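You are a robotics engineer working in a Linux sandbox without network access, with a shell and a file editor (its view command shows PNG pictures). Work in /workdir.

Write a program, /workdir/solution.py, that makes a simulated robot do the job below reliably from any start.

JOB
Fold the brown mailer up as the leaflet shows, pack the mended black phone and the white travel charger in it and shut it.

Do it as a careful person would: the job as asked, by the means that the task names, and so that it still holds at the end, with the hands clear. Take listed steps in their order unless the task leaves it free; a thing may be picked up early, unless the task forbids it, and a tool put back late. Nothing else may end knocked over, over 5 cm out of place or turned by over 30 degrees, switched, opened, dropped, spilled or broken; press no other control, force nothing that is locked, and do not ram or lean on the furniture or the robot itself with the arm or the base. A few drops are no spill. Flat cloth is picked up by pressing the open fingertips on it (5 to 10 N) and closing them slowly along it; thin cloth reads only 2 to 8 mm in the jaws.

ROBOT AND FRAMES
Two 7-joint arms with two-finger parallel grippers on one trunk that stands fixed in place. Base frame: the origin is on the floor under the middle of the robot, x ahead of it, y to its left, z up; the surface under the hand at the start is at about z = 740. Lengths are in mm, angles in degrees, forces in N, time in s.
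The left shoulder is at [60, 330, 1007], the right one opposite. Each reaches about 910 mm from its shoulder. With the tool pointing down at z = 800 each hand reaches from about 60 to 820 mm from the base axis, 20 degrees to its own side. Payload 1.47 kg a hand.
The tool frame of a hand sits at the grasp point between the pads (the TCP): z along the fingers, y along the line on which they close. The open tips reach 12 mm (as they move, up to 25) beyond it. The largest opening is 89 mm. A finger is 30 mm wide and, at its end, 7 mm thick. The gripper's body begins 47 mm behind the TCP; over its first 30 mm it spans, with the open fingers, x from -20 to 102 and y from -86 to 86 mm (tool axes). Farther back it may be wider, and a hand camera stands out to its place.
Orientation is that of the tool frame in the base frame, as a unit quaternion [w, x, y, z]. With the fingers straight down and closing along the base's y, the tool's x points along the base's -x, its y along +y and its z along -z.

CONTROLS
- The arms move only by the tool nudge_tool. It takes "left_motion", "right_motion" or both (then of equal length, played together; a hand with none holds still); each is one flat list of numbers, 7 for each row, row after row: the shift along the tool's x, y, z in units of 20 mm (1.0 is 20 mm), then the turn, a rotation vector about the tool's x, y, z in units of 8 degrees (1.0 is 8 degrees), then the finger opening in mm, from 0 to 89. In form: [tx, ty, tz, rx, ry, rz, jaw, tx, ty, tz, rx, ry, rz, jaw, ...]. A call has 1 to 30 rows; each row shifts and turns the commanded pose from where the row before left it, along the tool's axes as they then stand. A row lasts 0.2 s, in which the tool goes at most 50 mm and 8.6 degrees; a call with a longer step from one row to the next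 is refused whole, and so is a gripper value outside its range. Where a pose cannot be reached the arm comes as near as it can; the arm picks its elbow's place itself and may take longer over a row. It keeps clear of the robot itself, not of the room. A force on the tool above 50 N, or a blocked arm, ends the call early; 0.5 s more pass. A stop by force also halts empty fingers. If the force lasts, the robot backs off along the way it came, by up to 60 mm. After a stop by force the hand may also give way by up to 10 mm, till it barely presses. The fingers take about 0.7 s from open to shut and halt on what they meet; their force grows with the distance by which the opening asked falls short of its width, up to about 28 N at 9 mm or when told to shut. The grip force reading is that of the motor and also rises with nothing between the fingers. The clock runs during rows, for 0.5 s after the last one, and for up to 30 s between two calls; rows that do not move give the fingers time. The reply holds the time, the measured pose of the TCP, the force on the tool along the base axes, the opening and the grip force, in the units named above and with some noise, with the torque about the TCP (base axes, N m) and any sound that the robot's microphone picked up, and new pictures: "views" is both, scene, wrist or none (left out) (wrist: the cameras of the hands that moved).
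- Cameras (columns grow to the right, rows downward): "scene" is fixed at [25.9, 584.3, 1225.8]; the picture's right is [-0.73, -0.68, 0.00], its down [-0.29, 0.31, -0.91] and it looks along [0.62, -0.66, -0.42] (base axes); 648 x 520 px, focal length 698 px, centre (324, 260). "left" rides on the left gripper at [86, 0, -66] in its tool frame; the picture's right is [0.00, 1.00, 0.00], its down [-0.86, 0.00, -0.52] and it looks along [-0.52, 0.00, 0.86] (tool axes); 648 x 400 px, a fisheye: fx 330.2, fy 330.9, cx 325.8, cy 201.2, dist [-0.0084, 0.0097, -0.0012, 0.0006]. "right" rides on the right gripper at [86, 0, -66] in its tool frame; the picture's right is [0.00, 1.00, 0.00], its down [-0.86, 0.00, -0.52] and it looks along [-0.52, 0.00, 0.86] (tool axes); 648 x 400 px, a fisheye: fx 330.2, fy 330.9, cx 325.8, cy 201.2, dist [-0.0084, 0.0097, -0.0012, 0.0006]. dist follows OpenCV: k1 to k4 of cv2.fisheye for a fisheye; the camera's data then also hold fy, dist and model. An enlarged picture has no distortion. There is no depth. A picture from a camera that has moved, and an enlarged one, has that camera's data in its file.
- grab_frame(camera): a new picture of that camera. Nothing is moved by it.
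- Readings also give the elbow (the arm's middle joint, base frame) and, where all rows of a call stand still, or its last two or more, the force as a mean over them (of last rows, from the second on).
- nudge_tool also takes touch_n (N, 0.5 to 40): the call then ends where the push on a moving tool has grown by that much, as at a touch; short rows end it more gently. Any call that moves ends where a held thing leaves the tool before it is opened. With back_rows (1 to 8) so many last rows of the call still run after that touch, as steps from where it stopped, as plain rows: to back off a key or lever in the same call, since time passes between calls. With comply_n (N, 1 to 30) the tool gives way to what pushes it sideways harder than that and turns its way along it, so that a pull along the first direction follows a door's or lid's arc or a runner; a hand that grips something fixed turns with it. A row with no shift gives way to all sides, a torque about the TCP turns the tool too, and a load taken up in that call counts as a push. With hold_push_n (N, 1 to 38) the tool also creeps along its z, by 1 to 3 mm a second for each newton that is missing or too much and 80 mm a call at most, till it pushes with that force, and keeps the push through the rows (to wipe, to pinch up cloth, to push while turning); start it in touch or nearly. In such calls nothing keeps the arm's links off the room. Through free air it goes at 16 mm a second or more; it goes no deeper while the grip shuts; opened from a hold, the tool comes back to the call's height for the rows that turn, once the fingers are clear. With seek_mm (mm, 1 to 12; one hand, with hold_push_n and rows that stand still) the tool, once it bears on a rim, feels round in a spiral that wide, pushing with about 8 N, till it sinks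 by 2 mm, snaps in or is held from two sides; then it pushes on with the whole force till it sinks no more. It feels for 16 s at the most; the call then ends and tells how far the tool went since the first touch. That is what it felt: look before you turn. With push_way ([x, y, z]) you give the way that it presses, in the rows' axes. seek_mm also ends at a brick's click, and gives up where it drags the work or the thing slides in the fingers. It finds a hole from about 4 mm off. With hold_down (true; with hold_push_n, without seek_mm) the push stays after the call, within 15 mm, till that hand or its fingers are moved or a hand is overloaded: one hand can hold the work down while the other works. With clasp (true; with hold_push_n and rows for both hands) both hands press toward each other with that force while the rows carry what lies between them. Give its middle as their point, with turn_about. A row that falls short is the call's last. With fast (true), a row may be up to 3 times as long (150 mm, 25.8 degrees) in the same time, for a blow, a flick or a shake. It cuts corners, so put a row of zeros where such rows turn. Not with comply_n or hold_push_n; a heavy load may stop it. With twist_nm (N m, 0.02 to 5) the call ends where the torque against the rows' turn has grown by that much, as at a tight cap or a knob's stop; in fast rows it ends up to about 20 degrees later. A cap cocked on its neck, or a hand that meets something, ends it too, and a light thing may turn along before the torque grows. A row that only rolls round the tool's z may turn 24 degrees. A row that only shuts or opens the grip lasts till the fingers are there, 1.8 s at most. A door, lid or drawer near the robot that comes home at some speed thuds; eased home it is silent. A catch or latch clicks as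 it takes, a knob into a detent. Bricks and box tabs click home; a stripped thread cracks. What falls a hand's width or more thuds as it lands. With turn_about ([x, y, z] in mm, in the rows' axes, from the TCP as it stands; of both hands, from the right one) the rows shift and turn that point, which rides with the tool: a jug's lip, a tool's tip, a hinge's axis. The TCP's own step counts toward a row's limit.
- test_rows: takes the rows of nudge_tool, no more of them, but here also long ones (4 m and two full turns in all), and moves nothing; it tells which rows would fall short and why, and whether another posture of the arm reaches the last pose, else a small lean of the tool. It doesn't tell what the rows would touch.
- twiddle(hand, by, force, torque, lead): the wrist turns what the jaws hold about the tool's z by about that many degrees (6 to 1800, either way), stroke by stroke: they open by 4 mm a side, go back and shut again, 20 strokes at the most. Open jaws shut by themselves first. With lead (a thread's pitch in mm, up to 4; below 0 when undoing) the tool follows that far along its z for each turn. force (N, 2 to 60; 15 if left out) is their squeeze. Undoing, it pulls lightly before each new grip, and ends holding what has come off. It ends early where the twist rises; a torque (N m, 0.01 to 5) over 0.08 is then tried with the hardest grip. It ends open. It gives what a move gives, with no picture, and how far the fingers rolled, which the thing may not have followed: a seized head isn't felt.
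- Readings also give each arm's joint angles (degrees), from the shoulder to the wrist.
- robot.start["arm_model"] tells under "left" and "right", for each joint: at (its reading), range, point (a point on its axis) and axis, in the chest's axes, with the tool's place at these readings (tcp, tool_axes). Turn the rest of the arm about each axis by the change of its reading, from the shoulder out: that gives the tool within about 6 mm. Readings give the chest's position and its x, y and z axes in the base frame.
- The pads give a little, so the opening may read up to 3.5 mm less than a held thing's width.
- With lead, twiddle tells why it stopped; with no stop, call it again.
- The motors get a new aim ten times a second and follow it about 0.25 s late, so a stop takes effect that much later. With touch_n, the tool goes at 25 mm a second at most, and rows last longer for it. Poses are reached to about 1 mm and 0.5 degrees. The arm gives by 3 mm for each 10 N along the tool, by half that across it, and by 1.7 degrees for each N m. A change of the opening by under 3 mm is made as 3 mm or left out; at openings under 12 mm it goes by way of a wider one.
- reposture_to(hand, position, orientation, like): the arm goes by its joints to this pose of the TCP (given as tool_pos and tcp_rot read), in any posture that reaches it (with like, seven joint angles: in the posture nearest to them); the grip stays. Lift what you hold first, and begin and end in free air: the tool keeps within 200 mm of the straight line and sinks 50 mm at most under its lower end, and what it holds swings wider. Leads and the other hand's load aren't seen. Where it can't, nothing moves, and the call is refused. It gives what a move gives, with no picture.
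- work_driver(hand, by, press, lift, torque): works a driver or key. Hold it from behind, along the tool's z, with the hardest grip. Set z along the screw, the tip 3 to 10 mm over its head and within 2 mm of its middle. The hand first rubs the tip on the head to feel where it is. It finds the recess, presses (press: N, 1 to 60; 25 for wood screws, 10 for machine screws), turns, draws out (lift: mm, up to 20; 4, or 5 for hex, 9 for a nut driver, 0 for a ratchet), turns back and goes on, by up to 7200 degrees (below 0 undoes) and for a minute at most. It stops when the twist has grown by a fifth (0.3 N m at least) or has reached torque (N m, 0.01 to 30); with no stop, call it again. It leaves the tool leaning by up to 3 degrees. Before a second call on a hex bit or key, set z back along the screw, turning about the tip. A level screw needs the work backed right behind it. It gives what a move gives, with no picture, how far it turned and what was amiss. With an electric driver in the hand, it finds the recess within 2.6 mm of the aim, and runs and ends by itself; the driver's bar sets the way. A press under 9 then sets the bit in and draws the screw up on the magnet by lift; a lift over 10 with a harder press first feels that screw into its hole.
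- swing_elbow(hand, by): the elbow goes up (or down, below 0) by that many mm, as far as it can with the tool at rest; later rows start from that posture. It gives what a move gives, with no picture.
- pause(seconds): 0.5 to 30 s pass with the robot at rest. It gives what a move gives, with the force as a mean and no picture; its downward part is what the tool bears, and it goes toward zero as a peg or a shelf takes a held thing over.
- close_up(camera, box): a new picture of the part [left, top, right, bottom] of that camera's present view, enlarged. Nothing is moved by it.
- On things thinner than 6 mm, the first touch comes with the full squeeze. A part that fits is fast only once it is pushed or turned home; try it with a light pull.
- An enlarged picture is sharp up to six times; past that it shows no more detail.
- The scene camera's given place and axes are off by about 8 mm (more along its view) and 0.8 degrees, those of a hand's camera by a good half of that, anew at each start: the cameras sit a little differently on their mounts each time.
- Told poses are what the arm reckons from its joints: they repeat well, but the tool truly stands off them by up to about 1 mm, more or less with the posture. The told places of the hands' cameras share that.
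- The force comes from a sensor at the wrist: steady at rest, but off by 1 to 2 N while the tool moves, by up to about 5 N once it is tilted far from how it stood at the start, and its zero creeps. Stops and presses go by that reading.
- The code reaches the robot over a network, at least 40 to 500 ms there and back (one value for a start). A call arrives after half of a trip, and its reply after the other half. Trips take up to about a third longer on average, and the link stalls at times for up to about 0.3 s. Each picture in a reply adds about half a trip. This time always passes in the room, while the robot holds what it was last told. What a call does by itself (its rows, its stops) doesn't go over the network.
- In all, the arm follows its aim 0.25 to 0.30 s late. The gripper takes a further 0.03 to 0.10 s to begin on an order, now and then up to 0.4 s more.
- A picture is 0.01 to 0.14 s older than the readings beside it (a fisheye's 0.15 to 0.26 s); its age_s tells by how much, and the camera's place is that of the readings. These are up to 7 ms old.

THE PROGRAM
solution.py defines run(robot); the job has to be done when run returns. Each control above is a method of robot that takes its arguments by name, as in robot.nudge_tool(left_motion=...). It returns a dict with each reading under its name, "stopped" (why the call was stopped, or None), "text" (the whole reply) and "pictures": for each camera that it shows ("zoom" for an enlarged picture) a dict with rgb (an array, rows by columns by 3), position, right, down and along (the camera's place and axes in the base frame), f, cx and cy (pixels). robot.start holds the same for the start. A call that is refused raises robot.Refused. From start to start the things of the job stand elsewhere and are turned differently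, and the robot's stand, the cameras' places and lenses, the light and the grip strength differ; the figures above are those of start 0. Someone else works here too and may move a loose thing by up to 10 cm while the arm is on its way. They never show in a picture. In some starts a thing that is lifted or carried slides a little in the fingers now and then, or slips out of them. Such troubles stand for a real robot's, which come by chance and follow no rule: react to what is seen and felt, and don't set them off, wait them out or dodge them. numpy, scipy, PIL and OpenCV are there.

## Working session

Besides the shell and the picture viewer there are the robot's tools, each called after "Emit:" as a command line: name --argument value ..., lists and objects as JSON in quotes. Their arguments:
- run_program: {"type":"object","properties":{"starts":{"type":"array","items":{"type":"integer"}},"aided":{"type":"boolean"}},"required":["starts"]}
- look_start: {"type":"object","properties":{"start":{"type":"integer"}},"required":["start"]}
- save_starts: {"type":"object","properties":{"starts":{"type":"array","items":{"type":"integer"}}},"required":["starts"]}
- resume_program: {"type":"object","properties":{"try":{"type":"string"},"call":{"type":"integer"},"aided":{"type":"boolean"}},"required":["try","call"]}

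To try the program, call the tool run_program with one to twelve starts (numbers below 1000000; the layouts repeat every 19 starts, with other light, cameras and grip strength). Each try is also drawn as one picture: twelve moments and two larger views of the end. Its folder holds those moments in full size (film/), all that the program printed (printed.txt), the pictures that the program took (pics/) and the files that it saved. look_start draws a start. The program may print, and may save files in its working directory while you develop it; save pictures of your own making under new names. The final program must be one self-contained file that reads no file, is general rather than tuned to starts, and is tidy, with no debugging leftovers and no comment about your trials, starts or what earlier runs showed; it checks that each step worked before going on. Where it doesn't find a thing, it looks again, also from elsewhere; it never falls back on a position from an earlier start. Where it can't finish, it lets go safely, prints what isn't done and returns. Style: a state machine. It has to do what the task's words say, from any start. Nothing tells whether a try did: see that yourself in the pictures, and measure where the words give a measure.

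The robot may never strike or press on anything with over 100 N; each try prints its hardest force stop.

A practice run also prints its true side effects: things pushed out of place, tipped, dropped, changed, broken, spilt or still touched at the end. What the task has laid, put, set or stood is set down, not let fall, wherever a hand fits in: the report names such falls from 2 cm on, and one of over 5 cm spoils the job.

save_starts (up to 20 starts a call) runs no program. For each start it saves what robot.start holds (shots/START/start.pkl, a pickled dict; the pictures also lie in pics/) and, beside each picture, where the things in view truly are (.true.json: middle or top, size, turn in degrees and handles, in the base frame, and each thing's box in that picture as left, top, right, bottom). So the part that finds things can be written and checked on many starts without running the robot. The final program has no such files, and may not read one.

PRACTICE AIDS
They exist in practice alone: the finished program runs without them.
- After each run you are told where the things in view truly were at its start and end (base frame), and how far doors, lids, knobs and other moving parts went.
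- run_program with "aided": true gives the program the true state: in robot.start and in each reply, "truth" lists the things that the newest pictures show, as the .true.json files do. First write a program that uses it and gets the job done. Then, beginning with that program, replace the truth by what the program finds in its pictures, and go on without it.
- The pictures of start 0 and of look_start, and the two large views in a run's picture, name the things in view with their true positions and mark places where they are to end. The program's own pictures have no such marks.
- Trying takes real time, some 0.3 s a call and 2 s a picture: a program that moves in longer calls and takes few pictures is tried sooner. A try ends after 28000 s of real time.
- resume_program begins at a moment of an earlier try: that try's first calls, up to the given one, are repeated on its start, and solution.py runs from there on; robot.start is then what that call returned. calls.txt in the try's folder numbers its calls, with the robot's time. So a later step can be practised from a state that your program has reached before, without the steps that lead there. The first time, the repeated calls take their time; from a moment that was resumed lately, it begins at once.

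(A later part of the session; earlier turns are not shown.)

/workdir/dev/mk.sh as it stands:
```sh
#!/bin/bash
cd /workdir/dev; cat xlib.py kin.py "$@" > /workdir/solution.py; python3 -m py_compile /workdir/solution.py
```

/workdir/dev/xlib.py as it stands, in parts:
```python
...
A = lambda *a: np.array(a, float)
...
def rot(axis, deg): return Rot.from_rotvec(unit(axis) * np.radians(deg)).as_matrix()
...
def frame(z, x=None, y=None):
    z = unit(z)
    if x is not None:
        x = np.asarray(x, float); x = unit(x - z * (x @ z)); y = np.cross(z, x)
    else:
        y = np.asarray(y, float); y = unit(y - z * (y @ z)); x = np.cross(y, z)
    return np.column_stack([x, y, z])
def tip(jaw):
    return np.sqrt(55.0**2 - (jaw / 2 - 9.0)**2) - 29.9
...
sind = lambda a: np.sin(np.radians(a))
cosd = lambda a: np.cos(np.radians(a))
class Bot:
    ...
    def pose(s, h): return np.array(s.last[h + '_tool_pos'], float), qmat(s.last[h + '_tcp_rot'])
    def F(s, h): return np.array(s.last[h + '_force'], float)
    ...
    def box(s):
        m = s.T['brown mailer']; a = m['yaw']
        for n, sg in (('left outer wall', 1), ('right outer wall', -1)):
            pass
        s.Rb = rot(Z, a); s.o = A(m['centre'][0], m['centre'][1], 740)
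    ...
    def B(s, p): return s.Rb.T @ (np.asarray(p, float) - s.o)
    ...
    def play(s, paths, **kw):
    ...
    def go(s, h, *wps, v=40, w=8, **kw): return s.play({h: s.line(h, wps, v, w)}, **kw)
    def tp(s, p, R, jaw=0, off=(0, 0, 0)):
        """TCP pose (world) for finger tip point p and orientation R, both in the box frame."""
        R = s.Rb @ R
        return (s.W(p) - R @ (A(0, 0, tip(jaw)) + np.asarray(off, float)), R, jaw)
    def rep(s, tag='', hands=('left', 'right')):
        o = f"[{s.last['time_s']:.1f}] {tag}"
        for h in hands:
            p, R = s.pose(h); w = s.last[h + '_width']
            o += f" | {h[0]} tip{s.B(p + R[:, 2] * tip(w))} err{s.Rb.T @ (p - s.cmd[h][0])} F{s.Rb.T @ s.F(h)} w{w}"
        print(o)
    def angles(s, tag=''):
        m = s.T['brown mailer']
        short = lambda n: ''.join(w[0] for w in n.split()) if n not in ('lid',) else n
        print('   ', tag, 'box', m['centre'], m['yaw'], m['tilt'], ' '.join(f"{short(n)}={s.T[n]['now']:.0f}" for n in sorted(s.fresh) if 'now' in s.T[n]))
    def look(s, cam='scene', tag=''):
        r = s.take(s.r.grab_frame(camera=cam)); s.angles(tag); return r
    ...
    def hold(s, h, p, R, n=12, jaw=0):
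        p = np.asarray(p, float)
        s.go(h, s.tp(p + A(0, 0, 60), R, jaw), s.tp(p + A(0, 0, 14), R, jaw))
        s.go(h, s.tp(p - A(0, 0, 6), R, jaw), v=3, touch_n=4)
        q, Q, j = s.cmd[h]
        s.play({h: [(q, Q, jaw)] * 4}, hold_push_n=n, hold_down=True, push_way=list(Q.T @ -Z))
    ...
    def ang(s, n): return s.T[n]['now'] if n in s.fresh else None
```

Emit:
run_program --starts '[11]' --aided true

```text
start 11: the program ran to its end; ended at 148 s after 126 calls; force stops 0; side effects: parcel is still touched; picture: runs/006_start11/film.png
truly, at the start (base frame, mm): brown mailer middle [493.0, -6.0, 741.0], turned -90.0 degrees; mended black phone middle [528.0, -349.0, 748.0], turned -25.0 degrees; brown mailer inside top [497.0, -6.0, 743.0], turned -90.0 degrees; white travel charger middle [544.0, 284.0, 751.0], turned 104.0 degrees; brown mailer right back ear middle [573.0, -113.0, 741.0], turned to 0.0 degrees (shut 90.0, open 0.0); brown mailer right inner wall middle [492.0, -191.0, 741.0], turned to -0.0 degrees (shut 90.0, open 0.0); brown mailer right lid wing middle [655.0, -106.0, 741.0], turned to 0.0 degrees (shut 90.0, open 0.0); brown mailer right wall top middle [492.0, -158.0, 741.0], turned to -0.0 degrees (shut 90.0, open 0.0); brown mailer right outer wall middle [492.0, -125.0, 741.0], turned to -0.0 degrees (shut 90.0, open 0.0); brown mailer left front ear middle [413.0, 102.0, 741.0], turned to -0.0 degrees (shut 90.0, open 0.0); brown mailer lid middle [655.0, -6.0, 741.0], turned to -0.0 degrees (shut 90.0, open 0.0); brown mailer back wall middle [575.0, -6.0, 741.0], turned to -0.0 degrees (shut 90.0, open 0.0); brown mailer left outer wall middle [494.0, 114.0, 741.0], turned to -0.0 degrees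 (shut 90.0, open 0.0); brown mailer front wall middle [411.0, -5.0, 741.0], turned to 0.0 degrees (shut 90.0, open 0.0); brown mailer right front ear middle [412.0, -113.0, 741.0], turned to -0.0 degrees (shut 90.0, open 0.0); brown mailer left wall top middle [494.0, 147.0, 741.0], turned to -0.0 degrees (shut 90.0, open 0.0)
truly, at the end (base frame, mm): brown mailer middle [495.0, -5.0, 741.0], turned -90.0 degrees; mended black phone middle [528.0, -349.0, 748.0], turned -25.0 degrees; brown mailer inside top [499.0, -5.0, 743.0], turned -90.0 degrees; white travel charger middle [548.0, 286.0, 751.0], turned 104.0 degrees; brown mailer right outer wall middle [494.0, -124.0, 742.0], turned to 0.0 degrees (shut 90.0, open 0.0); brown mailer back wall middle [577.0, -6.0, 741.0], turned to 0.0 degrees (shut 90.0, open 0.0); brown mailer front wall middle [413.0, -4.0, 742.0], turned to 0.0 degrees (shut 90.0, open 0.0); brown mailer left inner wall middle [496.0, 181.0, 742.0], turned to 0.6 degrees (shut 90.0, open 0.0); brown mailer right back ear middle [574.0, -113.0, 742.0], turned to 0.0 degrees (shut 90.0, open 0.0); brown mailer right front ear middle [413.0, -112.0, 742.0], turned to 0.0 degrees (shut 90.0, open 0.0); brown mailer right wall top middle [494.0, -158.0, 742.0], turned to -0.0 degrees (shut 90.0, open 0.0); brown mailer left wall top middle [496.0, 148.0, 742.0], turned to 0.5 degrees (shut 90.0, open 0.0); brown mailer left outer wall middle [496.0, 114.0, 742.0], turned to 0.0 degrees (shut 90.0, open 0.0); brown mailer right inner wall middle [493.0, -191.0, 742.0], turned to -0.0 degrees (shut 90.0, open 0.0); brown mailer left back ear middle [576.0, 102.0, 742.0], turned to 0.0 degrees (shut 90.0, open 0.0); brown mailer lid middle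 [657.0, -6.0, 742.0], turned to -0.0 degrees (shut 90.0, open 0.0)
truly, parts that move: brown mailer right back ear turns from 90 (shut) to 0 (open) degrees: 0 at the start, 0 to 0 on the way, 0 at the end; brown mailer right inner wall turns from 90 (shut) to 0 (open) degrees: -0 at the start, -0 to -0 on the way, -0 at the end; brown mailer right lid wing turns from 90 (shut) to 0 (open) degrees: 0 at the start, 0 to 0 on the way, -0 at the end; brown mailer right wall top turns from 90 (shut) to 0 (open) degrees: -0 at the start, -0 to -0 on the way, -0 at the end; brown mailer right outer wall turns from 90 (shut) to 0 (open) degrees: -0 at the start, -0 to -0 on the way, 0 at the end; brown mailer left front ear turns from 90 (shut) to 0 (open) degrees: -0 at the start, -0 to -0 on the way, 0 at the end; brown mailer lid turns from 90 (shut) to 0 (open) degrees: -0 at the start, -0 to -0 on the way, -0 at the end; brown mailer back wall turns from 90 (shut) to 0 (open) degrees: -0 at the start, -0 to -0 on the way, 0 at the end
    start box [493.0, -6.0, 741.0] -90.0 0 bw=-0 fw=0 lfe=-0 low=-0 lwt=-0 lid=-0 rbe=0 rfe=-0 riw=-0 rlw=0 row=-0 rwt=-0
[6.1] press | l tip[-113.9 -116.5  317.2] err[ 0.1 -0.4  0.1] F[ 0.2 -0.3  0.1] w88.8 | r tip[29.5  0.7  3.2] err[0. 0. 0.] F[ 3.4 -4.6 15.3] w0.0
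== side [15.  0.  0.]
table [-231.   28.   -0.] [-0.1 -0.1  0.8]
clear [-0.3  0.1  0.8]
edge 6 [-216.9   28.1    0.1] [-2.6 -1.2 -0.2]
3 [-3.  -0.3 -0.6] [0.0, 0.2, 1.5] [494.0, -5.0, 741.0]
8 [-4.1  0.3 -0.6] [1.2, 1.5, 2.3] [494.0, -5.0, 741.0]
15 [-5.6  0.7 -0.1] [4.2, 4.5, 2.8] [494.0, -5.0, 741.0]
     box [494.0, -5.0, 741.0] -90.0 0 bw=0 fw=0 lbe=0 liw=1 low=0 lwt=1 lid=-0 rbe=0 rfe=0 riw=-0 row=0 rwt=-0
== side30 [-13.    0.   -7.5]
table [-249.1   27.6   -0.2] [-0.8  0.3  0. ]
clear [-1.1  0.1  0.2]
edge 23 [-218.6   28.5    1.7] [-2.9 -0.9  2.2]
3 [ 0.1 -0.1 -0.5] [-0.0, -0.0, 0.0] [494.0, -5.0, 741.0]
8 [ 0.1  0.4 -0.4] [-0.0, -0.0, 0.0] [494.0, -5.0, 741.0]
15 [0.2 0.1 0. ] [-0.0, -0.0, 0.0] [494.0, -5.0, 741.0]
     box [494.0, -5.0, 741.0] -90.0 0 bw=0 fw=0 lbe=0 liw=-0 low=0 lwt=-0 lid=-0 rbe=0 rfe=0 riw=-0 row=0 rwt=-0
== pad [-29.9   0.   -2.6]
table [-227.7   28.2    0.5] [-0.3 -0.4  0.7]
clear [ 0.  -0.2  0. ]
edge 4 [-216.3   28.7    1. ] [-2.7  0.3  0.3]
3 [-3.   0.4  0.3] [0.4, 0.5, 0.7] [494.0, -5.0, 741.0]
8 [-2.7  0.3 -0.1] [1.3, 1.5, 2.0] [494.0, -5.0, 741.0]
15 [-4.   0.4  0.3] [4.0, 4.2, 2.7] [494.0, -5.0, 741.0]
     box [494.0, -5.0, 741.0] -90.0 0 bw=0 fw=0 lbe=0 lfe=0 liw=1 low=0 lwt=1 rbe=0 rfe=0 riw=-0 row=0 rwt=-0
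== back20 [-6.6  0.  -2.4]
table [-230.6   27.7   -1.2] [-0.5 -0.5  0.2]
clear [-0.7 -0.5  0.3]
edge 0 [-227.7   28.6   -0.7] [-7.  0.  0.]
3 [-7.7  0.4  0.3] [2.7, 2.6, 0.1] [495.0, -5.0, 741.0]
8 [-7.3  0.3  0.5] [4.9, 4.8, 0.1] [495.0, -5.0, 741.0]
15 [-7.1  0.2  0.9] [8.3, 8.1, 0.0] [495.0, -5.0, 741.0]
     box [495.0, -5.0, 741.0] -90.0 0 bw=0 fw=0 lbe=0 liw=1 low=0 lwt=0 lid=-0 rbe=0 rfe=0 riw=-0 row=0 rwt=-0
== back50 [-4.5  0.  -5.4]
table [-232.5   32.1   13. ] [-1.5  0.4  1.4]
clear [-0.9 -0.3  0.6]
edge 35 [-188.6   31.8   16.2] [-0.4 -0.3  0.2]
3 [-0.3 -0.3 -0.3] [0.6, 0.5, 0.0] [495.0, -5.0, 741.0]
8 [-0.6 -0.2 -0.4] [0.6, 0.5, 0.0] [495.0, -5.0, 741.0]
15 [-0.5 -0.2 -0.5] [0.6, 0.5, 0.0] [495.0, -5.0, 741.0]
     box [495.0, -5.0, 741.0] -90.0 0 bw=0 fw=0 lbe=0 liw=1 low=0 lwt=0 lid=-0 rbe=0 rfe=0 riw=-0 row=0 rwt=-0
```

```bash
cd /workdir; cat runs/006_start11/printed.txt | cut -c1-220 | head -30
```

```text
    start box [493.0, -6.0, 741.0] -90.0 0 bw=-0 fw=0 lfe=-0 low=-0 lwt=-0 lid=-0 rbe=0 rfe=-0 riw=-0 rlw=0 row=-0 rwt=-0
[6.1] press | l tip[-113.9 -116.5  317.2] err[ 0.1 -0.4  0.1] F[ 0.2 -0.3  0.1] w88.8 | r tip[29.5  0.7  3.2] err[0. 0. 0.] F[ 3.4 -4.6 15.3] w0.0
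== side [15.  0.  0.]
table [-231.   28.   -0.] [-0.1 -0.1  0.8]
clear [-0.3  0.1  0.8]
edge 6 [-216.9   28.1    0.1] [-2.6 -1.2 -0.2]
3 [-3.  -0.3 -0.6] [0.0, 0.2, 1.5] [494.0, -5.0, 741.0]
8 [-4.1  0.3 -0.6] [1.2, 1.5, 2.3] [494.0, -5.0, 741.0]
15 [-5.6  0.7 -0.1] [4.2, 4.5, 2.8] [494.0, -5.0, 741.0]
     box [494.0, -5.0, 741.0] -90.0 0 bw=0 fw=0 lbe=0 liw=1 low=0 lwt=1 lid=-0 rbe=0 rfe=0 riw=-0 row=0 rwt=-0
== side30 [-13.    0.   -7.5]
table [-249.1   27.6   -0.2] [-0.8  0.3  0. ]
clear [-1.1  0.1  0.2]
edge 23 [-218.6   28.5    1.7] [-2.9 -0.9  2.2]
3 [ 0.1 -0.1 -0.5] [-0.0, -0.0, 0.0] [494.0, -5.0, 741.0]
8 [ 0.1  0.4 -0.4] [-0.0, -0.0, 0.0] [494.0, -5.0, 741.0]
15 [0.2 0.1 0. ] [-0.0, -0.0, 0.0] [494.0, -5.0, 741.0]
     box [494.0, -5.0, 741.0] -90.0 0 bw=0 fw=0 lbe=0 liw=-0 low=0 lwt=-0 lid=-0 rbe=0 rfe=0 riw=-0 row=0 rwt=-0
== pad [-29.9   0.   -2.6]
table [-227.7   28.2    0.5] [-0.3 -0.4  0.7]
clear [ 0.  -0.2  0. ]
edge 4 [-216.3   28.7    1. ] [-2.7  0.3  0.3]
3 [-3.   0.4  0.3] [0.4, 0.5, 0.7] [494.0, -5.0, 741.0]
8 [-2.7  0.3 -0.1] [1.3, 1.5, 2.0] [494.0, -5.0, 741.0]
15 [-4.   0.4  0.3] [4.0, 4.2, 2.7] [494.0, -5.0, 741.0]
     box [494.0, -5.0, 741.0] -90.0 0 bw=0 fw=0 lbe=0 lfe=0 liw=1 low=0 lwt=1 rbe=0 rfe=0 riw=-0 row=0 rwt=-0
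== back20 [-6.6  0.  -2.4]
table [-230.6   27.7   -1.2] [-0.5 -0.5  0.2]
clear [-0.7 -0.5  0.3]
edge 0 [-227.7   28.6   -0.7] [-7.  0.  0.]
```

```bash
cd /workdir/dev && cat > e3.py <<'EOF'
def run(robot):
    b = Bot(robot); b.box(); b.angles('start')
    D = frame(-Z, x=-Y)
    b.hold('right', (55, 28, 3), rot(Y, 30) @ D, 15); b.rep('press')
    h = 'left'
    R = rot(Y, -5) @ frame(-Z, x=Y); R = frame(-Z, x=Y); off = A(15, 0, 0); u = -45
    P = lambda v, z, t=0: b.tp((u, v, z), rot(X, t) @ R, 0, off)
    b.go(h, P(-120, 70), P(-120, 8))
    b.go(h, P(-120, -8), v=1.5, touch_n=3)
    z0 = b.B(b.pose(h)[0])[2] - tip(0); print('table', z0)
    b.go(h, P(-116, z0 + .9)); F0 = b.F(h)
    v = -116
    for i in range(12):
        v += .7; b.go(h, P(v, z0 + .9)); f = b.Rb.T @ (b.F(h) - F0)
        if abs(f[1]) > 2.5: break
    print('edge', v, f); hv = v + 61
    path = [P(hv - (61 - a / 30) * cosd(a), z0 + .9 + (61 - a / 30) * sind(a), a / 3) for a in np.arange(2, 37, 2)]
    b.play({h: path}, views='wrist'); print(b.Rb.T @ (b.F(h) - F0)); b.angles('36')
    def at(a, r=40): return P(hv - r * cosd(a) - 1.5 * sind(a), 1.5 + r * sind(a) - 1.5 * cosd(a), 12 if a < 100 else 0)
    a0 = 40
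    for a in (60, 90, 120, 150):
        b.go(h, *[at(x) for x in np.arange(a0, a + 1, 10)], v=8, views='wrist'); f1 = b.F(h); b.angles('at %d' % a)
        b.go(h, *[at(x) for x in np.arange(a - 10, 19, -10)], v=8, views='wrist'); f2 = b.F(h); b.angles('back')
        print('force', b.Rb.T @ (f1 - f2))
        a0 = 30
    robot.pause(seconds=10); b.look('left', 'later')
EOF
./mk.sh e3.py
```

```text
(no output)
```

Emit:
run_program --starts '[11]' --aided true

```text
start 11: the program ran to its end; ended at 58 s after 25 calls; force stops 0; side effects: parcel is still touched; picture: runs/007_start11/film.png
truly, at the start (base frame, mm): brown mailer middle [493.0, -6.0, 741.0], turned -90.0 degrees; mended black phone middle [528.0, -349.0, 748.0], turned -25.0 degrees; brown mailer inside top [497.0, -6.0, 743.0], turned -90.0 degrees; white travel charger middle [544.0, 284.0, 751.0], turned 104.0 degrees; brown mailer right back ear middle [573.0, -113.0, 741.0], turned to 0.0 degrees (shut 90.0, open 0.0); brown mailer right inner wall middle [492.0, -191.0, 741.0], turned to -0.0 degrees (shut 90.0, open 0.0); brown mailer right lid wing middle [655.0, -106.0, 741.0], turned to 0.0 degrees (shut 90.0, open 0.0); brown mailer right wall top middle [492.0, -158.0, 741.0], turned to -0.0 degrees (shut 90.0, open 0.0); brown mailer right outer wall middle [492.0, -125.0, 741.0], turned to -0.0 degrees (shut 90.0, open 0.0); brown mailer left front ear middle [413.0, 102.0, 741.0], turned to -0.0 degrees (shut 90.0, open 0.0); brown mailer lid middle [655.0, -6.0, 741.0], turned to -0.0 degrees (shut 90.0, open 0.0); brown mailer back wall middle [575.0, -6.0, 741.0], turned to -0.0 degrees (shut 90.0, open 0.0); brown mailer left outer wall middle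 [494.0, 114.0, 741.0], turned to -0.0 degrees (shut 90.0, open 0.0); brown mailer front wall middle [411.0, -5.0, 741.0], turned to 0.0 degrees (shut 90.0, open 0.0); brown mailer right front ear middle [412.0, -113.0, 741.0], turned to -0.0 degrees (shut 90.0, open 0.0); brown mailer left wall top middle [494.0, 147.0, 741.0], turned to -0.0 degrees (shut 90.0, open 0.0)
truly, at the end (base frame, mm): brown mailer middle [495.0, -5.0, 741.0], turned -91.0 degrees; brown mailer inside top [499.0, -5.0, 743.0], turned -91.0 degrees; white travel charger middle [544.0, 284.0, 751.0], turned 104.0 degrees; brown mailer front wall middle [413.0, -4.0, 742.0], turned to 0.9 degrees (shut 90.0, open 0.0); brown mailer right outer wall middle [493.0, -124.0, 742.0], turned to 0.0 degrees (shut 90.0, open 0.0); brown mailer right back ear middle [574.0, -113.0, 742.0], turned to 0.0 degrees (shut 90.0, open 0.0); brown mailer left front ear middle [415.0, 104.0, 742.0], turned to -0.0 degrees (shut 90.0, open 0.0); brown mailer back wall middle [577.0, -5.0, 741.0], turned to 0.0 degrees (shut 90.0, open 0.0); brown mailer right wall top middle [493.0, -157.0, 742.0], turned to -0.0 degrees (shut 90.0, open 0.0); brown mailer right front ear middle [413.0, -111.0, 742.0], turned to 0.0 degrees (shut 90.0, open 0.0); brown mailer right inner wall middle [493.0, -190.0, 742.0], turned to -0.0 degrees (shut 90.0, open 0.0); brown mailer left outer wall middle [496.0, 114.0, 742.0], turned to -0.0 degrees (shut 90.0, open 0.0); brown mailer right lid wing middle [656.0, -106.0, 741.0], turned to 0.0 degrees (shut 90.0, open 0.0); brown mailer lid middle [657.0, -6.0, 742.0], turned to -0.0 degrees (shut 90.0, open 0.0); brown mailer left wall top middle [496.0, 148.0, 742.0],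 turned to -0.0 degrees (shut 90.0, open 0.0); brown mailer left back ear middle [576.0, 102.0, 742.0], turned to 0.0 degrees (shut 90.0, open 0.0)
truly, parts that move: brown mailer right back ear turns from 90 (shut) to 0 (open) degrees: 0 at the start, 0 to 0 on the way, 0 at the end; brown mailer right inner wall turns from 90 (shut) to 0 (open) degrees: -0 at the start, -0 to -0 on the way, -0 at the end; brown mailer right lid wing turns from 90 (shut) to 0 (open) degrees: 0 at the start, 0 to 0 on the way, 0 at the end; brown mailer right wall top turns from 90 (shut) to 0 (open) degrees: -0 at the start, -0 to -0 on the way, -0 at the end; brown mailer right outer wall turns from 90 (shut) to 0 (open) degrees: -0 at the start, -0 to -0 on the way, 0 at the end; brown mailer left front ear turns from 90 (shut) to 0 (open) degrees: -0 at the start, -0 to -0 on the way, -0 at the end; brown mailer lid turns from 90 (shut) to 0 (open) degrees: -0 at the start, -0 to -0 on the way, -0 at the end; brown mailer back wall turns from 90 (shut) to 0 (open) degrees: -0 at the start, -0 to -0 on the way, 0 at the end
    start box [493.0, -6.0, 741.0] -90.0 0 bw=-0 fw=0 lfe=-0 low=-0 lwt=-0 lid=-0 rbe=0 rfe=-0 riw=-0 rlw=0 row=-0 rwt=-0
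[5.9] press | l tip[-113.9 -116.5  317.2] err[ 0.1 -0.4  0.1] F[-0.  -0.2  0.3] w88.8 | r tip[54.7 28.5  3.7] err[0. 0. 0.] F[ 4.1 -6.  16.1] w0.0
table -0.15863986500210103
edge -110.39999999999998 [-0.7 -2.6  0.8]
[ 0.2  0.1 -0.8]
    36 box [495.0, -5.0, 741.0] -91.0 0 bw=0 fw=1 lfe=-0 low=-0 lwt=0 lid=-0 rbe=0 rfe=0 riw=-0 rlw=0 row=0 rwt=-0
    at 60 box [495.0, -5.0, 741.0] -91.0 0 bw=0 fw=1 lfe=-0 low=-0 lwt=0 lid=-0 rbe=0 rfe=0 riw=-0 rlw=0 row=0 rwt=-0
    back box [495.0, -5.0, 741.0] -91.0 0 bw=0 fw=1 lfe=-0 low=-0 lwt=-0 lid=-0 rbe=0 rfe=0 riw=-0 rlw=0 row=0 rwt=-0
force [-0.3 -0.3 -0.5]
    at 90 box [495.0, -5.0, 741.0] -91.0 0 bw=0 fw=1 lfe=-0 low=-0 lwt=-0 lid=-0 rbe=0 rfe=0 riw=-0 rlw=0 row=0 rwt=-0
    back box [495.0, -5.0, 741.0] -91.0 0 bw=0 fw=1 lfe=-0 low=-0 lwt=-0 lid=-0 rbe=0 rfe=0 riw=-0 rlw=0 row=0 rwt=-0
force [-0.3  0.  -0.4]
    at 120 box [495.0, -5.0, 741.0] -91.0 0 bw=0 fw=1 lfe=-0 low=-0 lwt=-0 lid=-0 rbe=0 rfe=0 riw=-0 rlw=0 row=0 rwt=-0
    back box [495.0, -5.0, 741.0] -91.0 0 bw=0 fw=1 lfe=-0 low=-0 lwt=-0 lid=-0 rbe=0 rfe=0 riw=-0 rlw=0 row=0 rwt=-0
force [0.3 0.1 0.3]
    at 150 box [495.0, -5.0, 741.0] -91.0 0 bw=0 fw=1 lbe=0 lfe=-0 low=-0 lwt=-0 rbe=0 rfe=0 riw=-0 rlw=0 row=0 rwt=-0
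    back box [495.0, -5.0, 741.0] -91.0 0 bw=0 fw=1 lfe=-0 low=-0 lwt=-0 lid=-0 rbe=0 rfe=0 riw=-0 rlw=0 row=0 rwt=-0
force [ 0.3 -0.   0.6]
    later box [495.0, -5.0, 741.0] -91.0 0 bw=0 fw=1 lfe=-0 low=-0 lwt=-0 lid=-0 rbe=0 rfe=0 riw=-0 rlw=0 row=0 rwt=-0
```

```bash
cd /workdir/dev && cat > e3.py <<'EOF'
def run(robot):
    b = Bot(robot); b.box(); b.angles('start')
    b.go('left', b.tp((-150, -128, 250), frame(-Z, x=-Y)))
    b.hold('right', (-20, 70, 3), rot(X, -10) @ rot(Y, 25) @ frame(-Z, x=A(-.2, 1, 0)), 20); b.rep('press')
    h = 'left'
    R = frame(-Z, x=-Y); off = A(-15, 0, 0); u = -22
    P = lambda v, z, t=0: b.tp((u, v, z), rot(X, t) @ R, 0, off)
    b.go(h, P(-118, 70), P(-118, 8))
    b.go(h, P(-118, -8), v=1.5, touch_n=3)
    z0 = b.B(b.pose(h)[0])[2] - tip(0); print('table', z0)
    b.go(h, P(-115, z0 + .9)); F0 = b.F(h)
    v = -115
    for i in range(12):
        v += .7; b.go(h, P(v, z0 + .9)); f = b.Rb.T @ (b.F(h) - F0); print(v, f)
        if abs(f[1]) > 4: break
    print('edge', v, f); hv = v + 61
    for a0 in (0, 8, 16, 28):
        path = [P(hv - (61 - a / 20) * cosd(a), z0 + .9 + (61 - a / 20) * sind(a), 0) for a in np.arange(a0 + 2, a0 + (9 if a0 < 16 else 13), 2)]
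        b.play({h: path}, views='wrist'); print(b.Rb.T @ (b.F(h) - F0), b.ang('front wall'))
    if b.ang('front wall') < 20: return
    def at(a, r=40): return P(hv - r * cosd(a) - 1.5 * sind(a), 1.5 + r * sind(a) - 1.5 * cosd(a), 12 if a < 100 else 0)
    a0 = 40
    for a in (60, 90, 120, 150):
        b.go(h, *[at(x) for x in np.arange(a0, a + 1, 10)], v=8, views='wrist'); f1 = b.F(h); a1 = b.ang('front wall')
        b.go(h, *[at(x) for x in np.arange(a - 10, 19, -10)], v=8, views='wrist'); f2 = b.F(h)
        print(a, a1, '->', b.ang('front wall'), 'force', b.Rb.T @ (f1 - f2))
        a0 = 30
    robot.pause(seconds=5); b.look('left', 'later')
EOF
./mk.sh e3.py
```

```text
(no output)
```

Emit:
run_program --starts '[11]' --aided true

```text
start 11: the program ran to its end; ended at 32 s after 22 calls; force stops 0; side effects: parcel front is still touched; parcel back is still touched; picture: runs/008_start11/film.png
truly, at the start (base frame, mm): brown mailer middle [493.0, -6.0, 741.0], turned -90.0 degrees; mended black phone middle [528.0, -349.0, 748.0], turned -25.0 degrees; brown mailer inside top [497.0, -6.0, 743.0], turned -90.0 degrees; white travel charger middle [544.0, 284.0, 751.0], turned 104.0 degrees; brown mailer right back ear middle [573.0, -113.0, 741.0], turned to 0.0 degrees (shut 90.0, open 0.0); brown mailer right inner wall middle [492.0, -191.0, 741.0], turned to -0.0 degrees (shut 90.0, open 0.0); brown mailer right lid wing middle [655.0, -106.0, 741.0], turned to 0.0 degrees (shut 90.0, open 0.0); brown mailer right wall top middle [492.0, -158.0, 741.0], turned to -0.0 degrees (shut 90.0, open 0.0); brown mailer right outer wall middle [492.0, -125.0, 741.0], turned to -0.0 degrees (shut 90.0, open 0.0); brown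 mailer left front ear middle [413.0, 102.0, 741.0], turned to -0.0 degrees (shut 90.0, open 0.0); brown mailer lid middle [655.0, -6.0, 741.0], turned to -0.0 degrees (shut 90.0, open 0.0); brown mailer back wall middle [575.0, -6.0, 741.0], turned to -0.0 degrees (shut 90.0, open 0.0); brown mailer left outer wall middle [494.0, 114.0, 741.0], turned to -0.0 degrees (shut 90.0, open 0.0); brown mailer front wall middle [411.0, -5.0, 741.0], turned to 0.0 degrees (shut 90.0, open 0.0); brown mailer right front ear middle [412.0, -113.0, 741.0], turned to -0.0 degrees (shut 90.0, open 0.0); brown mailer left wall top middle [494.0, 147.0, 741.0], turned to -0.0 degrees (shut 90.0, open 0.0)
truly, at the end (base frame, mm): brown mailer middle [501.0, -4.0, 750.0], turned -90.0 degrees; mended black phone middle [528.0, -349.0, 748.0], turned -25.0 degrees; brown mailer inside top [506.0, -4.0, 751.0], turned -90.0 degrees; white travel charger middle [544.0, 284.0, 751.0], turned 104.0 degrees; brown mailer back wall middle [583.0, -4.0, 741.0], turned to 9.9 degrees (shut 90.0, open 0.0); brown mailer front wall middle [422.0, -3.0, 768.0], turned to 7.2 degrees (shut 90.0, open 0.0); brown mailer lid middle [663.0, -4.0, 741.0], turned to 0.1 degrees (shut 90.0, open 0.0); brown mailer left back ear middle [581.0, 104.0, 742.0], turned to 0.1 degrees (shut 90.0, open 0.0); brown mailer left front ear middle [423.0, 104.0, 768.0], turned to 0.0 degrees (shut 90.0, open 0.0); brown mailer right back ear middle [581.0, -111.0, 742.0], turned to 0.1 degrees (shut 90.0, open 0.0); brown mailer left lid wing middle [663.0, 95.0, 742.0], turned to 0.2 degrees (shut 90.0, open 0.0); brown mailer left outer wall middle [502.0, 115.0, 751.0], turned to 1.1 degrees (shut 90.0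, open 0.0); brown mailer right front ear middle [423.0, -111.0, 768.0], turned to 0.0 degrees (shut 90.0, open 0.0); brown mailer right lid wing middle [663.0, -103.0, 742.0], turned to 0.1 degrees (shut 90.0, open 0.0); brown mailer right outer wall middle [501.0, -123.0, 751.0], turned to 0.9 degrees (shut 90.0, open 0.0); brown mailer left wall top middle [502.0, 149.0, 752.0], turned to -0.0 degrees (shut 90.0, open 0.0)
truly, parts that move: brown mailer right back ear turns from 90 (shut) to 0 (open) degrees: 0 at the start, 0 to 0.1 on the way, 0.1 at the end; brown mailer right inner wall turns from 90 (shut) to 0 (open) degrees: -0 at the start, -0 to -0 on the way, -0 at the end; brown mailer right lid wing turns from 90 (shut) to 0 (open) degrees: 0 at the start, 0 to 0.1 on the way, 0.1 at the end; brown mailer right wall top turns from 90 (shut) to 0 (open) degrees: -0 at the start, -0 to -0 on the way, -0 at the end; brown mailer right outer wall turns from 90 (shut) to 0 (open) degrees: -0 at the start, -0 to 0.9 on the way, 0.9 at the end; brown mailer left front ear turns from 90 (shut) to 0 (open) degrees: -0 at the start, -0 to -0 on the way, 0 at the end; brown mailer lid turns from 90 (shut) to 0 (open) degrees: -0 at the start, -0 to 0.1 on the way, 0.1 at the end; brown mailer back wall turns from 90 (shut) to 0 (open) degrees: -0 at the start, -0 to 9.9 on the way, 9.9 at the end
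    start box [493.0, -6.0, 741.0] -90.0 0 bw=-0 fw=0 lfe=-0 low=-0 lwt=-0 lid=-0 rbe=0 rfe=-0 riw=-0 rlw=0 row=-0 rwt=-0
[10.0] press | l tip[-150.1 -128.8  250. ] err[-0.  -0.7  0. ] F[ 0.1 -0.2  0.4] w0.0 | r tip[-20.5  73.    3.9] err[0. 0. 0.] F[ 4.8 -6.5 19.7] w0.0
table -0.05863986500219198
-114.3 [ 0.1 -0.   0.1]
-113.6 [-0.2 -0.2  0. ]
-112.89999999999999 [-0.1 -0.1 -0.4]
-112.19999999999999 [-0.1 -0.2 -0.2]
-111.49999999999999 [-0.1 -0.3 -0.2]
-110.79999999999998 [ 0.1 -0.5  0.1]
-110.09999999999998 [-0.2 -0.9  0.1]
-109.39999999999998 [ 0.5 -2.2  0.8]
-108.69999999999997 [-0.1 -3.   0.6]
-107.99999999999997 [ 0.1 -3.   0.3]
-107.29999999999997 [-0.6 -5.   1.8]
edge -107.29999999999997 [-0.6 -5.   1.8]
[ 0.2 -4.2 -0.9] 0.3
[-0.5 -6.  -0.5] 1.5
[  0.1 -10.2   0.4] 3.6
[ -0.3 -14.1   1.8] 7.2
```

```bash
cd /workdir/dev && python3 - <<'EOF'
s=open('e3.py').read()
s=s.replace("b.hold('right', (-20, 70, 3), rot(X, -10) @ rot(Y, 25) @ frame(-Z, x=A(-.2, 1, 0)), 20)","b.hold('right', (-15, 25, 3), rot(X, -5) @ rot(Y, 30) @ frame(-Z, x=A(-.1, 1, 0)), 20)")
s=s.replace("; print(v, f)\n","\n").replace("-115","-113")
s=s.replace("(61 - a / 20)","(61 - a / 30)")
open('e3.py','w').write(s)
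EOF
./mk.sh e3.py
```

```text
(no output)
```

Emit:
run_program --starts '[11]' --aided true

```text
start 11: the program ran to its end; ended at 30 s after 19 calls; force stops 0; side effects: parcel is still touched; picture: runs/009_start11/film.png
truly, at the start (base frame, mm): brown mailer middle [493.0, -6.0, 741.0], turned -90.0 degrees; mended black phone middle [528.0, -349.0, 748.0], turned -25.0 degrees; brown mailer inside top [497.0, -6.0, 743.0], turned -90.0 degrees; white travel charger middle [544.0, 284.0, 751.0], turned 104.0 degrees; brown mailer right back ear middle [573.0, -113.0, 741.0], turned to 0.0 degrees (shut 90.0, open 0.0); brown mailer right inner wall middle [492.0, -191.0, 741.0], turned to -0.0 degrees (shut 90.0, open 0.0); brown mailer right lid wing middle [655.0, -106.0, 741.0], turned to 0.0 degrees (shut 90.0, open 0.0); brown mailer right wall top middle [492.0, -158.0, 741.0], turned to -0.0 degrees (shut 90.0, open 0.0); brown mailer right outer wall middle [492.0, -125.0, 741.0], turned to -0.0 degrees (shut 90.0, open 0.0); brown mailer left front ear middle [413.0, 102.0, 741.0], turned to -0.0 degrees (shut 90.0, open 0.0); brown mailer lid middle [655.0, -6.0, 741.0], turned to -0.0 degrees (shut 90.0, open 0.0); brown mailer back wall middle [575.0, -6.0, 741.0], turned to -0.0 degrees (shut 90.0, open 0.0); brown mailer left outer wall middle [494.0, 114.0, 741.0], turned to -0.0 degrees (shut 90.0, open 0.0); brown mailer front wall middle [411.0, -5.0, 741.0], turned to 0.0 degrees (shut 90.0, open 0.0); brown mailer right front ear middle [412.0, -113.0, 741.0], turned to -0.0 degrees (shut 90.0, open 0.0); brown mailer left wall top middle [494.0, 147.0, 741.0], turned to -0.0 degrees (shut 90.0, open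 0.0)
truly, at the end (base frame, mm): brown mailer middle [496.0, -4.0, 741.0], turned -90.0 degrees; mended black phone middle [528.0, -349.0, 748.0], turned -25.0 degrees; brown mailer inside top [500.0, -4.0, 743.0], turned -90.0 degrees; white travel charger middle [544.0, 284.0, 751.0], turned 104.0 degrees; brown mailer back wall middle [578.0, -4.0, 741.0], turned to 0.0 degrees (shut 90.0, open 0.0); brown mailer front wall middle [415.0, -3.0, 742.0], turned to -0.0 degrees (shut 90.0, open 0.0); brown mailer left front ear middle [416.0, 104.0, 741.0], turned to 0.0 degrees (shut 90.0, open 0.0); brown mailer left back ear middle [578.0, 103.0, 742.0], turned to 0.0 degrees (shut 90.0, open 0.0); brown mailer left outer wall middle [497.0, 115.0, 741.0], turned to 0.0 degrees (shut 90.0, open 0.0); brown mailer right back ear middle [576.0, -112.0, 742.0], turned to 0.0 degrees (shut 90.0, open 0.0); brown mailer right outer wall middle [495.0, -123.0, 742.0], turned to 0.0 degrees (shut 90.0, open 0.0); brown mailer lid middle [659.0, -5.0, 742.0], turned to -0.0 degrees (shut 90.0, open 0.0); brown mailer right front ear middle [415.0, -111.0, 742.0], turned to 0.0 degrees (shut 90.0, open 0.0); brown mailer left wall top middle [497.0, 149.0, 742.0], turned to -0.0 degrees (shut 90.0, open 0.0); brown mailer right wall top middle [495.0, -157.0, 742.0], turned to -0.0 degrees (shut 90.0, open 0.0); brown mailer left lid wing middle [659.0, 94.0, 742.0], turned to 0.0 degrees (shut 90.0, open 0.0)
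truly, parts that move: brown mailer right back ear turns from 90 (shut) to 0 (open) degrees: 0 at the start, 0 to 0 on the way, 0 at the end; brown mailer right inner wall turns from 90 (shut) to 0 (open) degrees: -0 at the start, -0 to -0 on the way, -0 at the end; brown mailer right lid wing turns from 90 (shut) to 0 (open) degrees: 0 at the start, 0 to 0 on the way, 0 at the end; brown mailer right wall top turns from 90 (shut) to 0 (open) degrees: -0 at the start, -0 to -0 on the way, -0 at the end; brown mailer right outer wall turns from 90 (shut) to 0 (open) degrees: -0 at the start, -0 to -0 on the way, 0 at the end; brown mailer left front ear turns from 90 (shut) to 0 (open) degrees: -0 at the start, -0 to -0 on the way, 0 at the end; brown mailer lid turns from 90 (shut) to 0 (open) degrees: -0 at the start, -0 to -0 on the way, -0 at the end; brown mailer back wall turns from 90 (shut) to 0 (open) degrees: -0 at the start, -0 to -0 on the way, 0 at the end
    start box [493.0, -6.0, 741.0] -90.0 0 bw=-0 fw=0 lfe=-0 low=-0 lwt=-0 lid=-0 rbe=0 rfe=-0 riw=-0 rlw=0 row=-0 rwt=-0
[10.0] press | l tip[-149.9 -128.4  250.7] err[-0.  -0.4  0.7] F[ 0.1 -0.3  0.3] w0.0 | r tip[-15.1  26.7   3.6] err[0. 0. 0.] F[ 4.8 -7.1 19.5] w0.0
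table -0.15863986500210103
edge -107.39999999999998 [-0.6 -4.3  0.1]
[ 0.1 -3.5 -1.9] 6.6
[-0.1  0.5  0.1] -0.0
[-0.3  0.5  0.1] -0.0
[-0.4  0.4  0. ] -0.0
```

```bash
cd /workdir/dev && cat > e4.py <<'EOF'
def run(robot):
    b = Bot(robot); b.box(); b.angles('start')
    b.go('left', b.tp((-150, -128, 250), frame(-Z, x=-Y)))
    b.hold('right', (10, 15, 3), rot(X, -5) @ rot(Y, 30) @ frame(-Z, x=A(-.1, 1, 0)), 20); b.rep('press')
    h = 'left'
    R = frame(-Z, x=Y); u = -55; off = A(15, 0, 0)
    R = frame(-Z, x=A(1, 0, 0)); off = A(0, -4, 0); u = -70
    R = frame(-Z, x=-Y); off = A(-15, 0, 0); u = -55
    P = lambda v, z, t=0: b.tp((u, v, z), rot(X, t) @ R, 0, off)
    b.go(h, P(-125, 70, 20), P(-125, -14, 25)); F0 = b.F(h)
    b.go(h, P(-106, -14, 25), v=3); print(b.Rb.T @ (b.F(h) - F0))
    hv = -50
    b.go(h, P(-100, 0, 25), v=2, views='wrist'); print(b.Rb.T @ (b.F(h) - F0), b.ang('front wall'))
    def at(a, r=42): return P(hv - r * cosd(a) - 1.5 * sind(a), 1.5 + r * sind(a) - 1.5 * cosd(a), 25 if a < 100 else 5)
    a0 = 10
    for a in (30, 60, 90, 120, 150):
        b.go(h, *[at(x) for x in np.arange(a0, a + 1, 10)], v=8, views='wrist'); f1 = b.F(h); a1 = b.ang('front wall')
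        b.go(h, *[at(x) for x in np.arange(a - 10, -1, -10)], at(-5, 48), v=8, views='wrist'); f2 = b.F(h)
        print(a, a1, '->', b.ang('front wall'), 'force', b.Rb.T @ (f1 - F0), b.Rb.T @ (f2 - F0), b.T['brown mailer'])
        a0 = 0
    robot.pause(seconds=5); b.look('left', 'later')
EOF
./mk.sh e4.py
```

```text
(no output)
```

Emit:
run_program --starts '[0]' --aided true

```text
start 0: the program ran to its end; ended at 53 s after 19 calls; force stops 0; side effects: parcel is still touched; picture: runs/010_start0/film.png
truly, at the start (base frame, mm): brown mailer middle [436.0, -89.0, 741.0], turned -78.0 degrees; mended black phone middle [642.0, -356.0, 748.0], turned 71.0 degrees; brown mailer inside top [440.0, -88.0, 743.0], turned -78.0 degrees; white travel charger middle [559.0, 211.0, 751.0], turned -123.0 degrees; brown mailer left inner wall middle [396.0, 92.0, 741.0], turned to -0.0 degrees (shut 90.0, open 0.0); brown mailer left wall top middle [403.0, 60.0, 741.0], turned to -0.0 degrees (shut 90.0, open 0.0); brown mailer left back ear middle [492.0, 33.0, 741.0], turned to 0.0 degrees (shut 90.0, open 0.0); brown mailer left outer wall middle [411.0, 27.0, 741.0], turned to -0.0 degrees (shut 90.0, open 0.0); brown mailer left lid wing middle [573.0, 43.0, 741.0], turned to 0.0 degrees (shut 90.0, open 0.0); brown mailer left front ear middle [334.0, -1.0, 741.0], turned to -0.0 degrees (shut 90.0, open 0.0); brown mailer back wall middle [516.0, -71.0, 741.0], turned to -0.0 degrees (shut 90.0, open 0.0); brown mailer lid middle [595.0, -54.0, 741.0], turned to -0.0 degrees (shut 90.0, open 0.0); brown mailer right front ear middle [381.0, -211.0, 741.0], turned to -0.0 degrees (shut 90.0, open 0.0); brown mailer right outer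 wall middle [462.0, -205.0, 741.0], turned to -0.0 degrees (shut 90.0, open 0.0); brown mailer right wall top middle [469.0, -238.0, 741.0], turned to -0.0 degrees (shut 90.0, open 0.0); brown mailer front wall middle [356.0, -107.0, 741.0], turned to -0.0 degrees (shut 90.0, open 0.0)
truly, at the end (base frame, mm): brown mailer middle [442.0, -87.0, 741.0], turned -79.0 degrees; mended black phone middle [642.0, -356.0, 748.0], turned 71.0 degrees; brown mailer inside top [446.0, -87.0, 743.0], turned -79.0 degrees; white travel charger middle [559.0, 211.0, 751.0], turned -123.0 degrees; brown mailer back wall middle [523.0, -72.0, 742.0], turned to 0.1 degrees (shut 90.0, open 0.0); brown mailer front wall middle [382.0, -99.0, 770.0], turned to 70.5 degrees (shut 90.0, open 0.0); brown mailer left front ear middle [362.0, 7.0, 769.0], turned to -0.9 degrees (shut 90.0, open 0.0); brown mailer right outer wall middle [465.0, -204.0, 742.0], turned to 0.1 degrees (shut 90.0, open 0.0); brown mailer right back ear middle [542.0, -178.0, 742.0], turned to 0.1 degrees (shut 90.0, open 0.0); brown mailer right front ear middle [402.0, -205.0, 769.0], turned to -0.9 degrees (shut 90.0, open 0.0); brown mailer right wall top middle [471.0, -238.0, 742.0], turned to -0.0 degrees (shut 90.0, open 0.0); brown mailer left outer wall middle [420.0, 29.0, 742.0], turned to 0.0 degrees (shut 90.0, open 0.0); brown mailer left back ear middle [502.0, 33.0, 742.0], turned to 0.1 degrees (shut 90.0, open 0.0); brown mailer lid middle [602.0, -57.0, 742.0], turned to -0.1 degrees (shut 90.0, open 0.0); brown mailer left wall top middle [414.0, 63.0, 742.0], turned to -0.0 degrees (shut 90.0, open 0.0); brown mailer right inner wall middle [477.0, -270.0, 742.0], turned to -0.0 degrees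 (shut 90.0, open 0.0)
truly, parts that move: brown mailer left inner wall turns from 90 (shut) to 0 (open) degrees: -0 at the start, -0 to -0 on the way, -0 at the end; brown mailer left wall top turns from 90 (shut) to 0 (open) degrees: -0 at the start, -0 to -0 on the way, -0 at the end; brown mailer left back ear turns from 90 (shut) to 0 (open) degrees: 0 at the start, 0 to 0.1 on the way, 0.1 at the end; brown mailer left outer wall turns from 90 (shut) to 0 (open) degrees: -0 at the start, -0 to 0.1 on the way, 0 at the end; brown mailer left lid wing turns from 90 (shut) to 0 (open) degrees: 0 at the start, 0 to 0 on the way, 0 at the end; brown mailer left front ear turns from 90 (shut) to 0 (open) degrees: -0 at the start, -5 to -0 on the way, -0.9 at the end; brown mailer back wall turns from 90 (shut) to 0 (open) degrees: -0 at the start, -0 to 0.2 on the way, 0.1 at the end; brown mailer lid turns from 90 (shut) to 0 (open) degrees: -0 at the start, -0.1 to -0 on the way, -0.1 at the end
    start box [436.0, -89.0, 741.0] -78.0 0 bw=-0 fw=-0 lbe=0 lfe=-0 liw=-0 llw=0 low=-0 lwt=-0 lid=-0 rfe=-0 row=-0 rwt=-0
[10.7] press | l tip[-150.3 -128.1  250.2] err[-0.1 -0.2  0.2] F[0.  0.2 0.1] w0.0 | r tip[10.2 15.   4.6] err[0. 0. 0.] F[ 1.2 -8.1 20.4] w0.0
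[ 0.6 -1.2  0.1]
[-1.  -2.9 -2.6] 10.8
30 33.3 -> 13.3 force [-2.  -3.9 -1. ] [-0.1  0.   0.2] {'name': 'brown mailer', 'centre': [442.0, -88.0, 741.0], 'size': [176.0, 103.0, 3.0], 'yaw': -79.0, 'tilt': 0, 'foot_top_z': [740.0, 743.0]}
60 55.2 -> 25.0 force [-0.6 -2.2 -2.1] [ 0.   0.2 -0.1] {'name': 'brown mailer', 'centre': [442.0, -88.0, 741.0], 'size': [176.0, 103.0, 3.0], 'yaw': -79.0, 'tilt': 0, 'foot_top_z': [740.0, 743.0]}
90 79.9 -> 38.2 force [ 0.  -4.2  1.3] [0.3 0.4 0.2] {'name': 'brown mailer', 'centre': [442.0, -88.0, 741.0], 'size': [176.0, 103.0, 3.0], 'yaw': -79.0, 'tilt': 0, 'foot_top_z': [740.0, 743.0]}
120 110.7 -> 55.0 force [ 0.8 -2.5  3. ] [ 0.3  0.3 -0.2] {'name': 'brown mailer', 'centre': [442.0, -88.0, 741.0], 'size': [176.0, 103.0, 3.0], 'yaw': -79.0, 'tilt': 0, 'foot_top_z': [740.0, 743.0]}
150 138.1 -> 70.5 force [-2.2 -4.1  9.7] [0.3 0.3 0.1] {'name': 'brown mailer', 'centre': [442.0, -88.0, 741.0], 'size': [176.0, 103.0, 3.0], 'yaw': -79.0, 'tilt': 0, 'foot_top_z': [740.0, 743.0]}
    later box [442.0, -87.0, 741.0] -79.0 0 bw=0 fw=70 lbe=0 lfe=-1 low=0 lwt=-0 lid=-0 rbe=0 rfe=-1 riw=-0 row=0 rwt=-0
```

```bash
cd /workdir/dev && tail -4 ../runs/010_start0/calls.txt; cat > e5.py <<'EOF'
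def run(robot):
    b = Bot(robot); b.o = A(442, -87, 740); b.Rb = rot(Z, -79); b.rep()
    h = 'left'
    R = frame(-Z, x=-Y); off = A(-15, 0, 0); u = -55
    P = lambda v, z, t=0: b.tp((u, v, z), rot(X, t) @ R, 0, off)
    b.go('right', b.tp((25, 35, 30), rot(X, -5) @ rot(Y, 30) @ frame(-Z, x=A(-.1, 1, 0))))
    b.hold('right', (35, 30, 3), rot(X, -5) @ rot(Y, 35) @ frame(-Z, x=A(-.1, 1, 0)), 15)
    hv = -51.5
    def at(a, r=48): return P(hv - r * cosd(a) - 1.5 * sind(a), 1.5 + r * sind(a) - 1.5 * cosd(a), 20 if a < 100 else 10)
    b.go(h, at(20), at(40), at(55)); F0 = b.F(h)
    b.go(h, *[at(x) for x in np.arange(60, 121, 10)], v=8)
    for a in (130, 140, 148, 156, 164, 170, 175):
        b.go(h, at(a), v=3, views='wrist'); f = b.Rb.T @ (b.F(h) - F0); print(a, b.ang('front wall'), f, b.ang('left front ear'))
        if np.linalg.norm(f) > 30: break
    for k in range(2):
        b.go(h, *[at(x) for x in np.arange(a - 10, 49, -10)], v=10, views='wrist'); b.angles('released')
        if k == 0:
            b.go(h, *[at(x) for x in np.arange(60, a, 10)], at(a), v=10); robot.pause(seconds=6); b.look('left', 'again')
EOF
./mk.sh e5.py
```

```text
16 42.3 s nudge_tool
17 46.8 s nudge_tool
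18 52.5 s pause
19 52.6 s grab_frame
```

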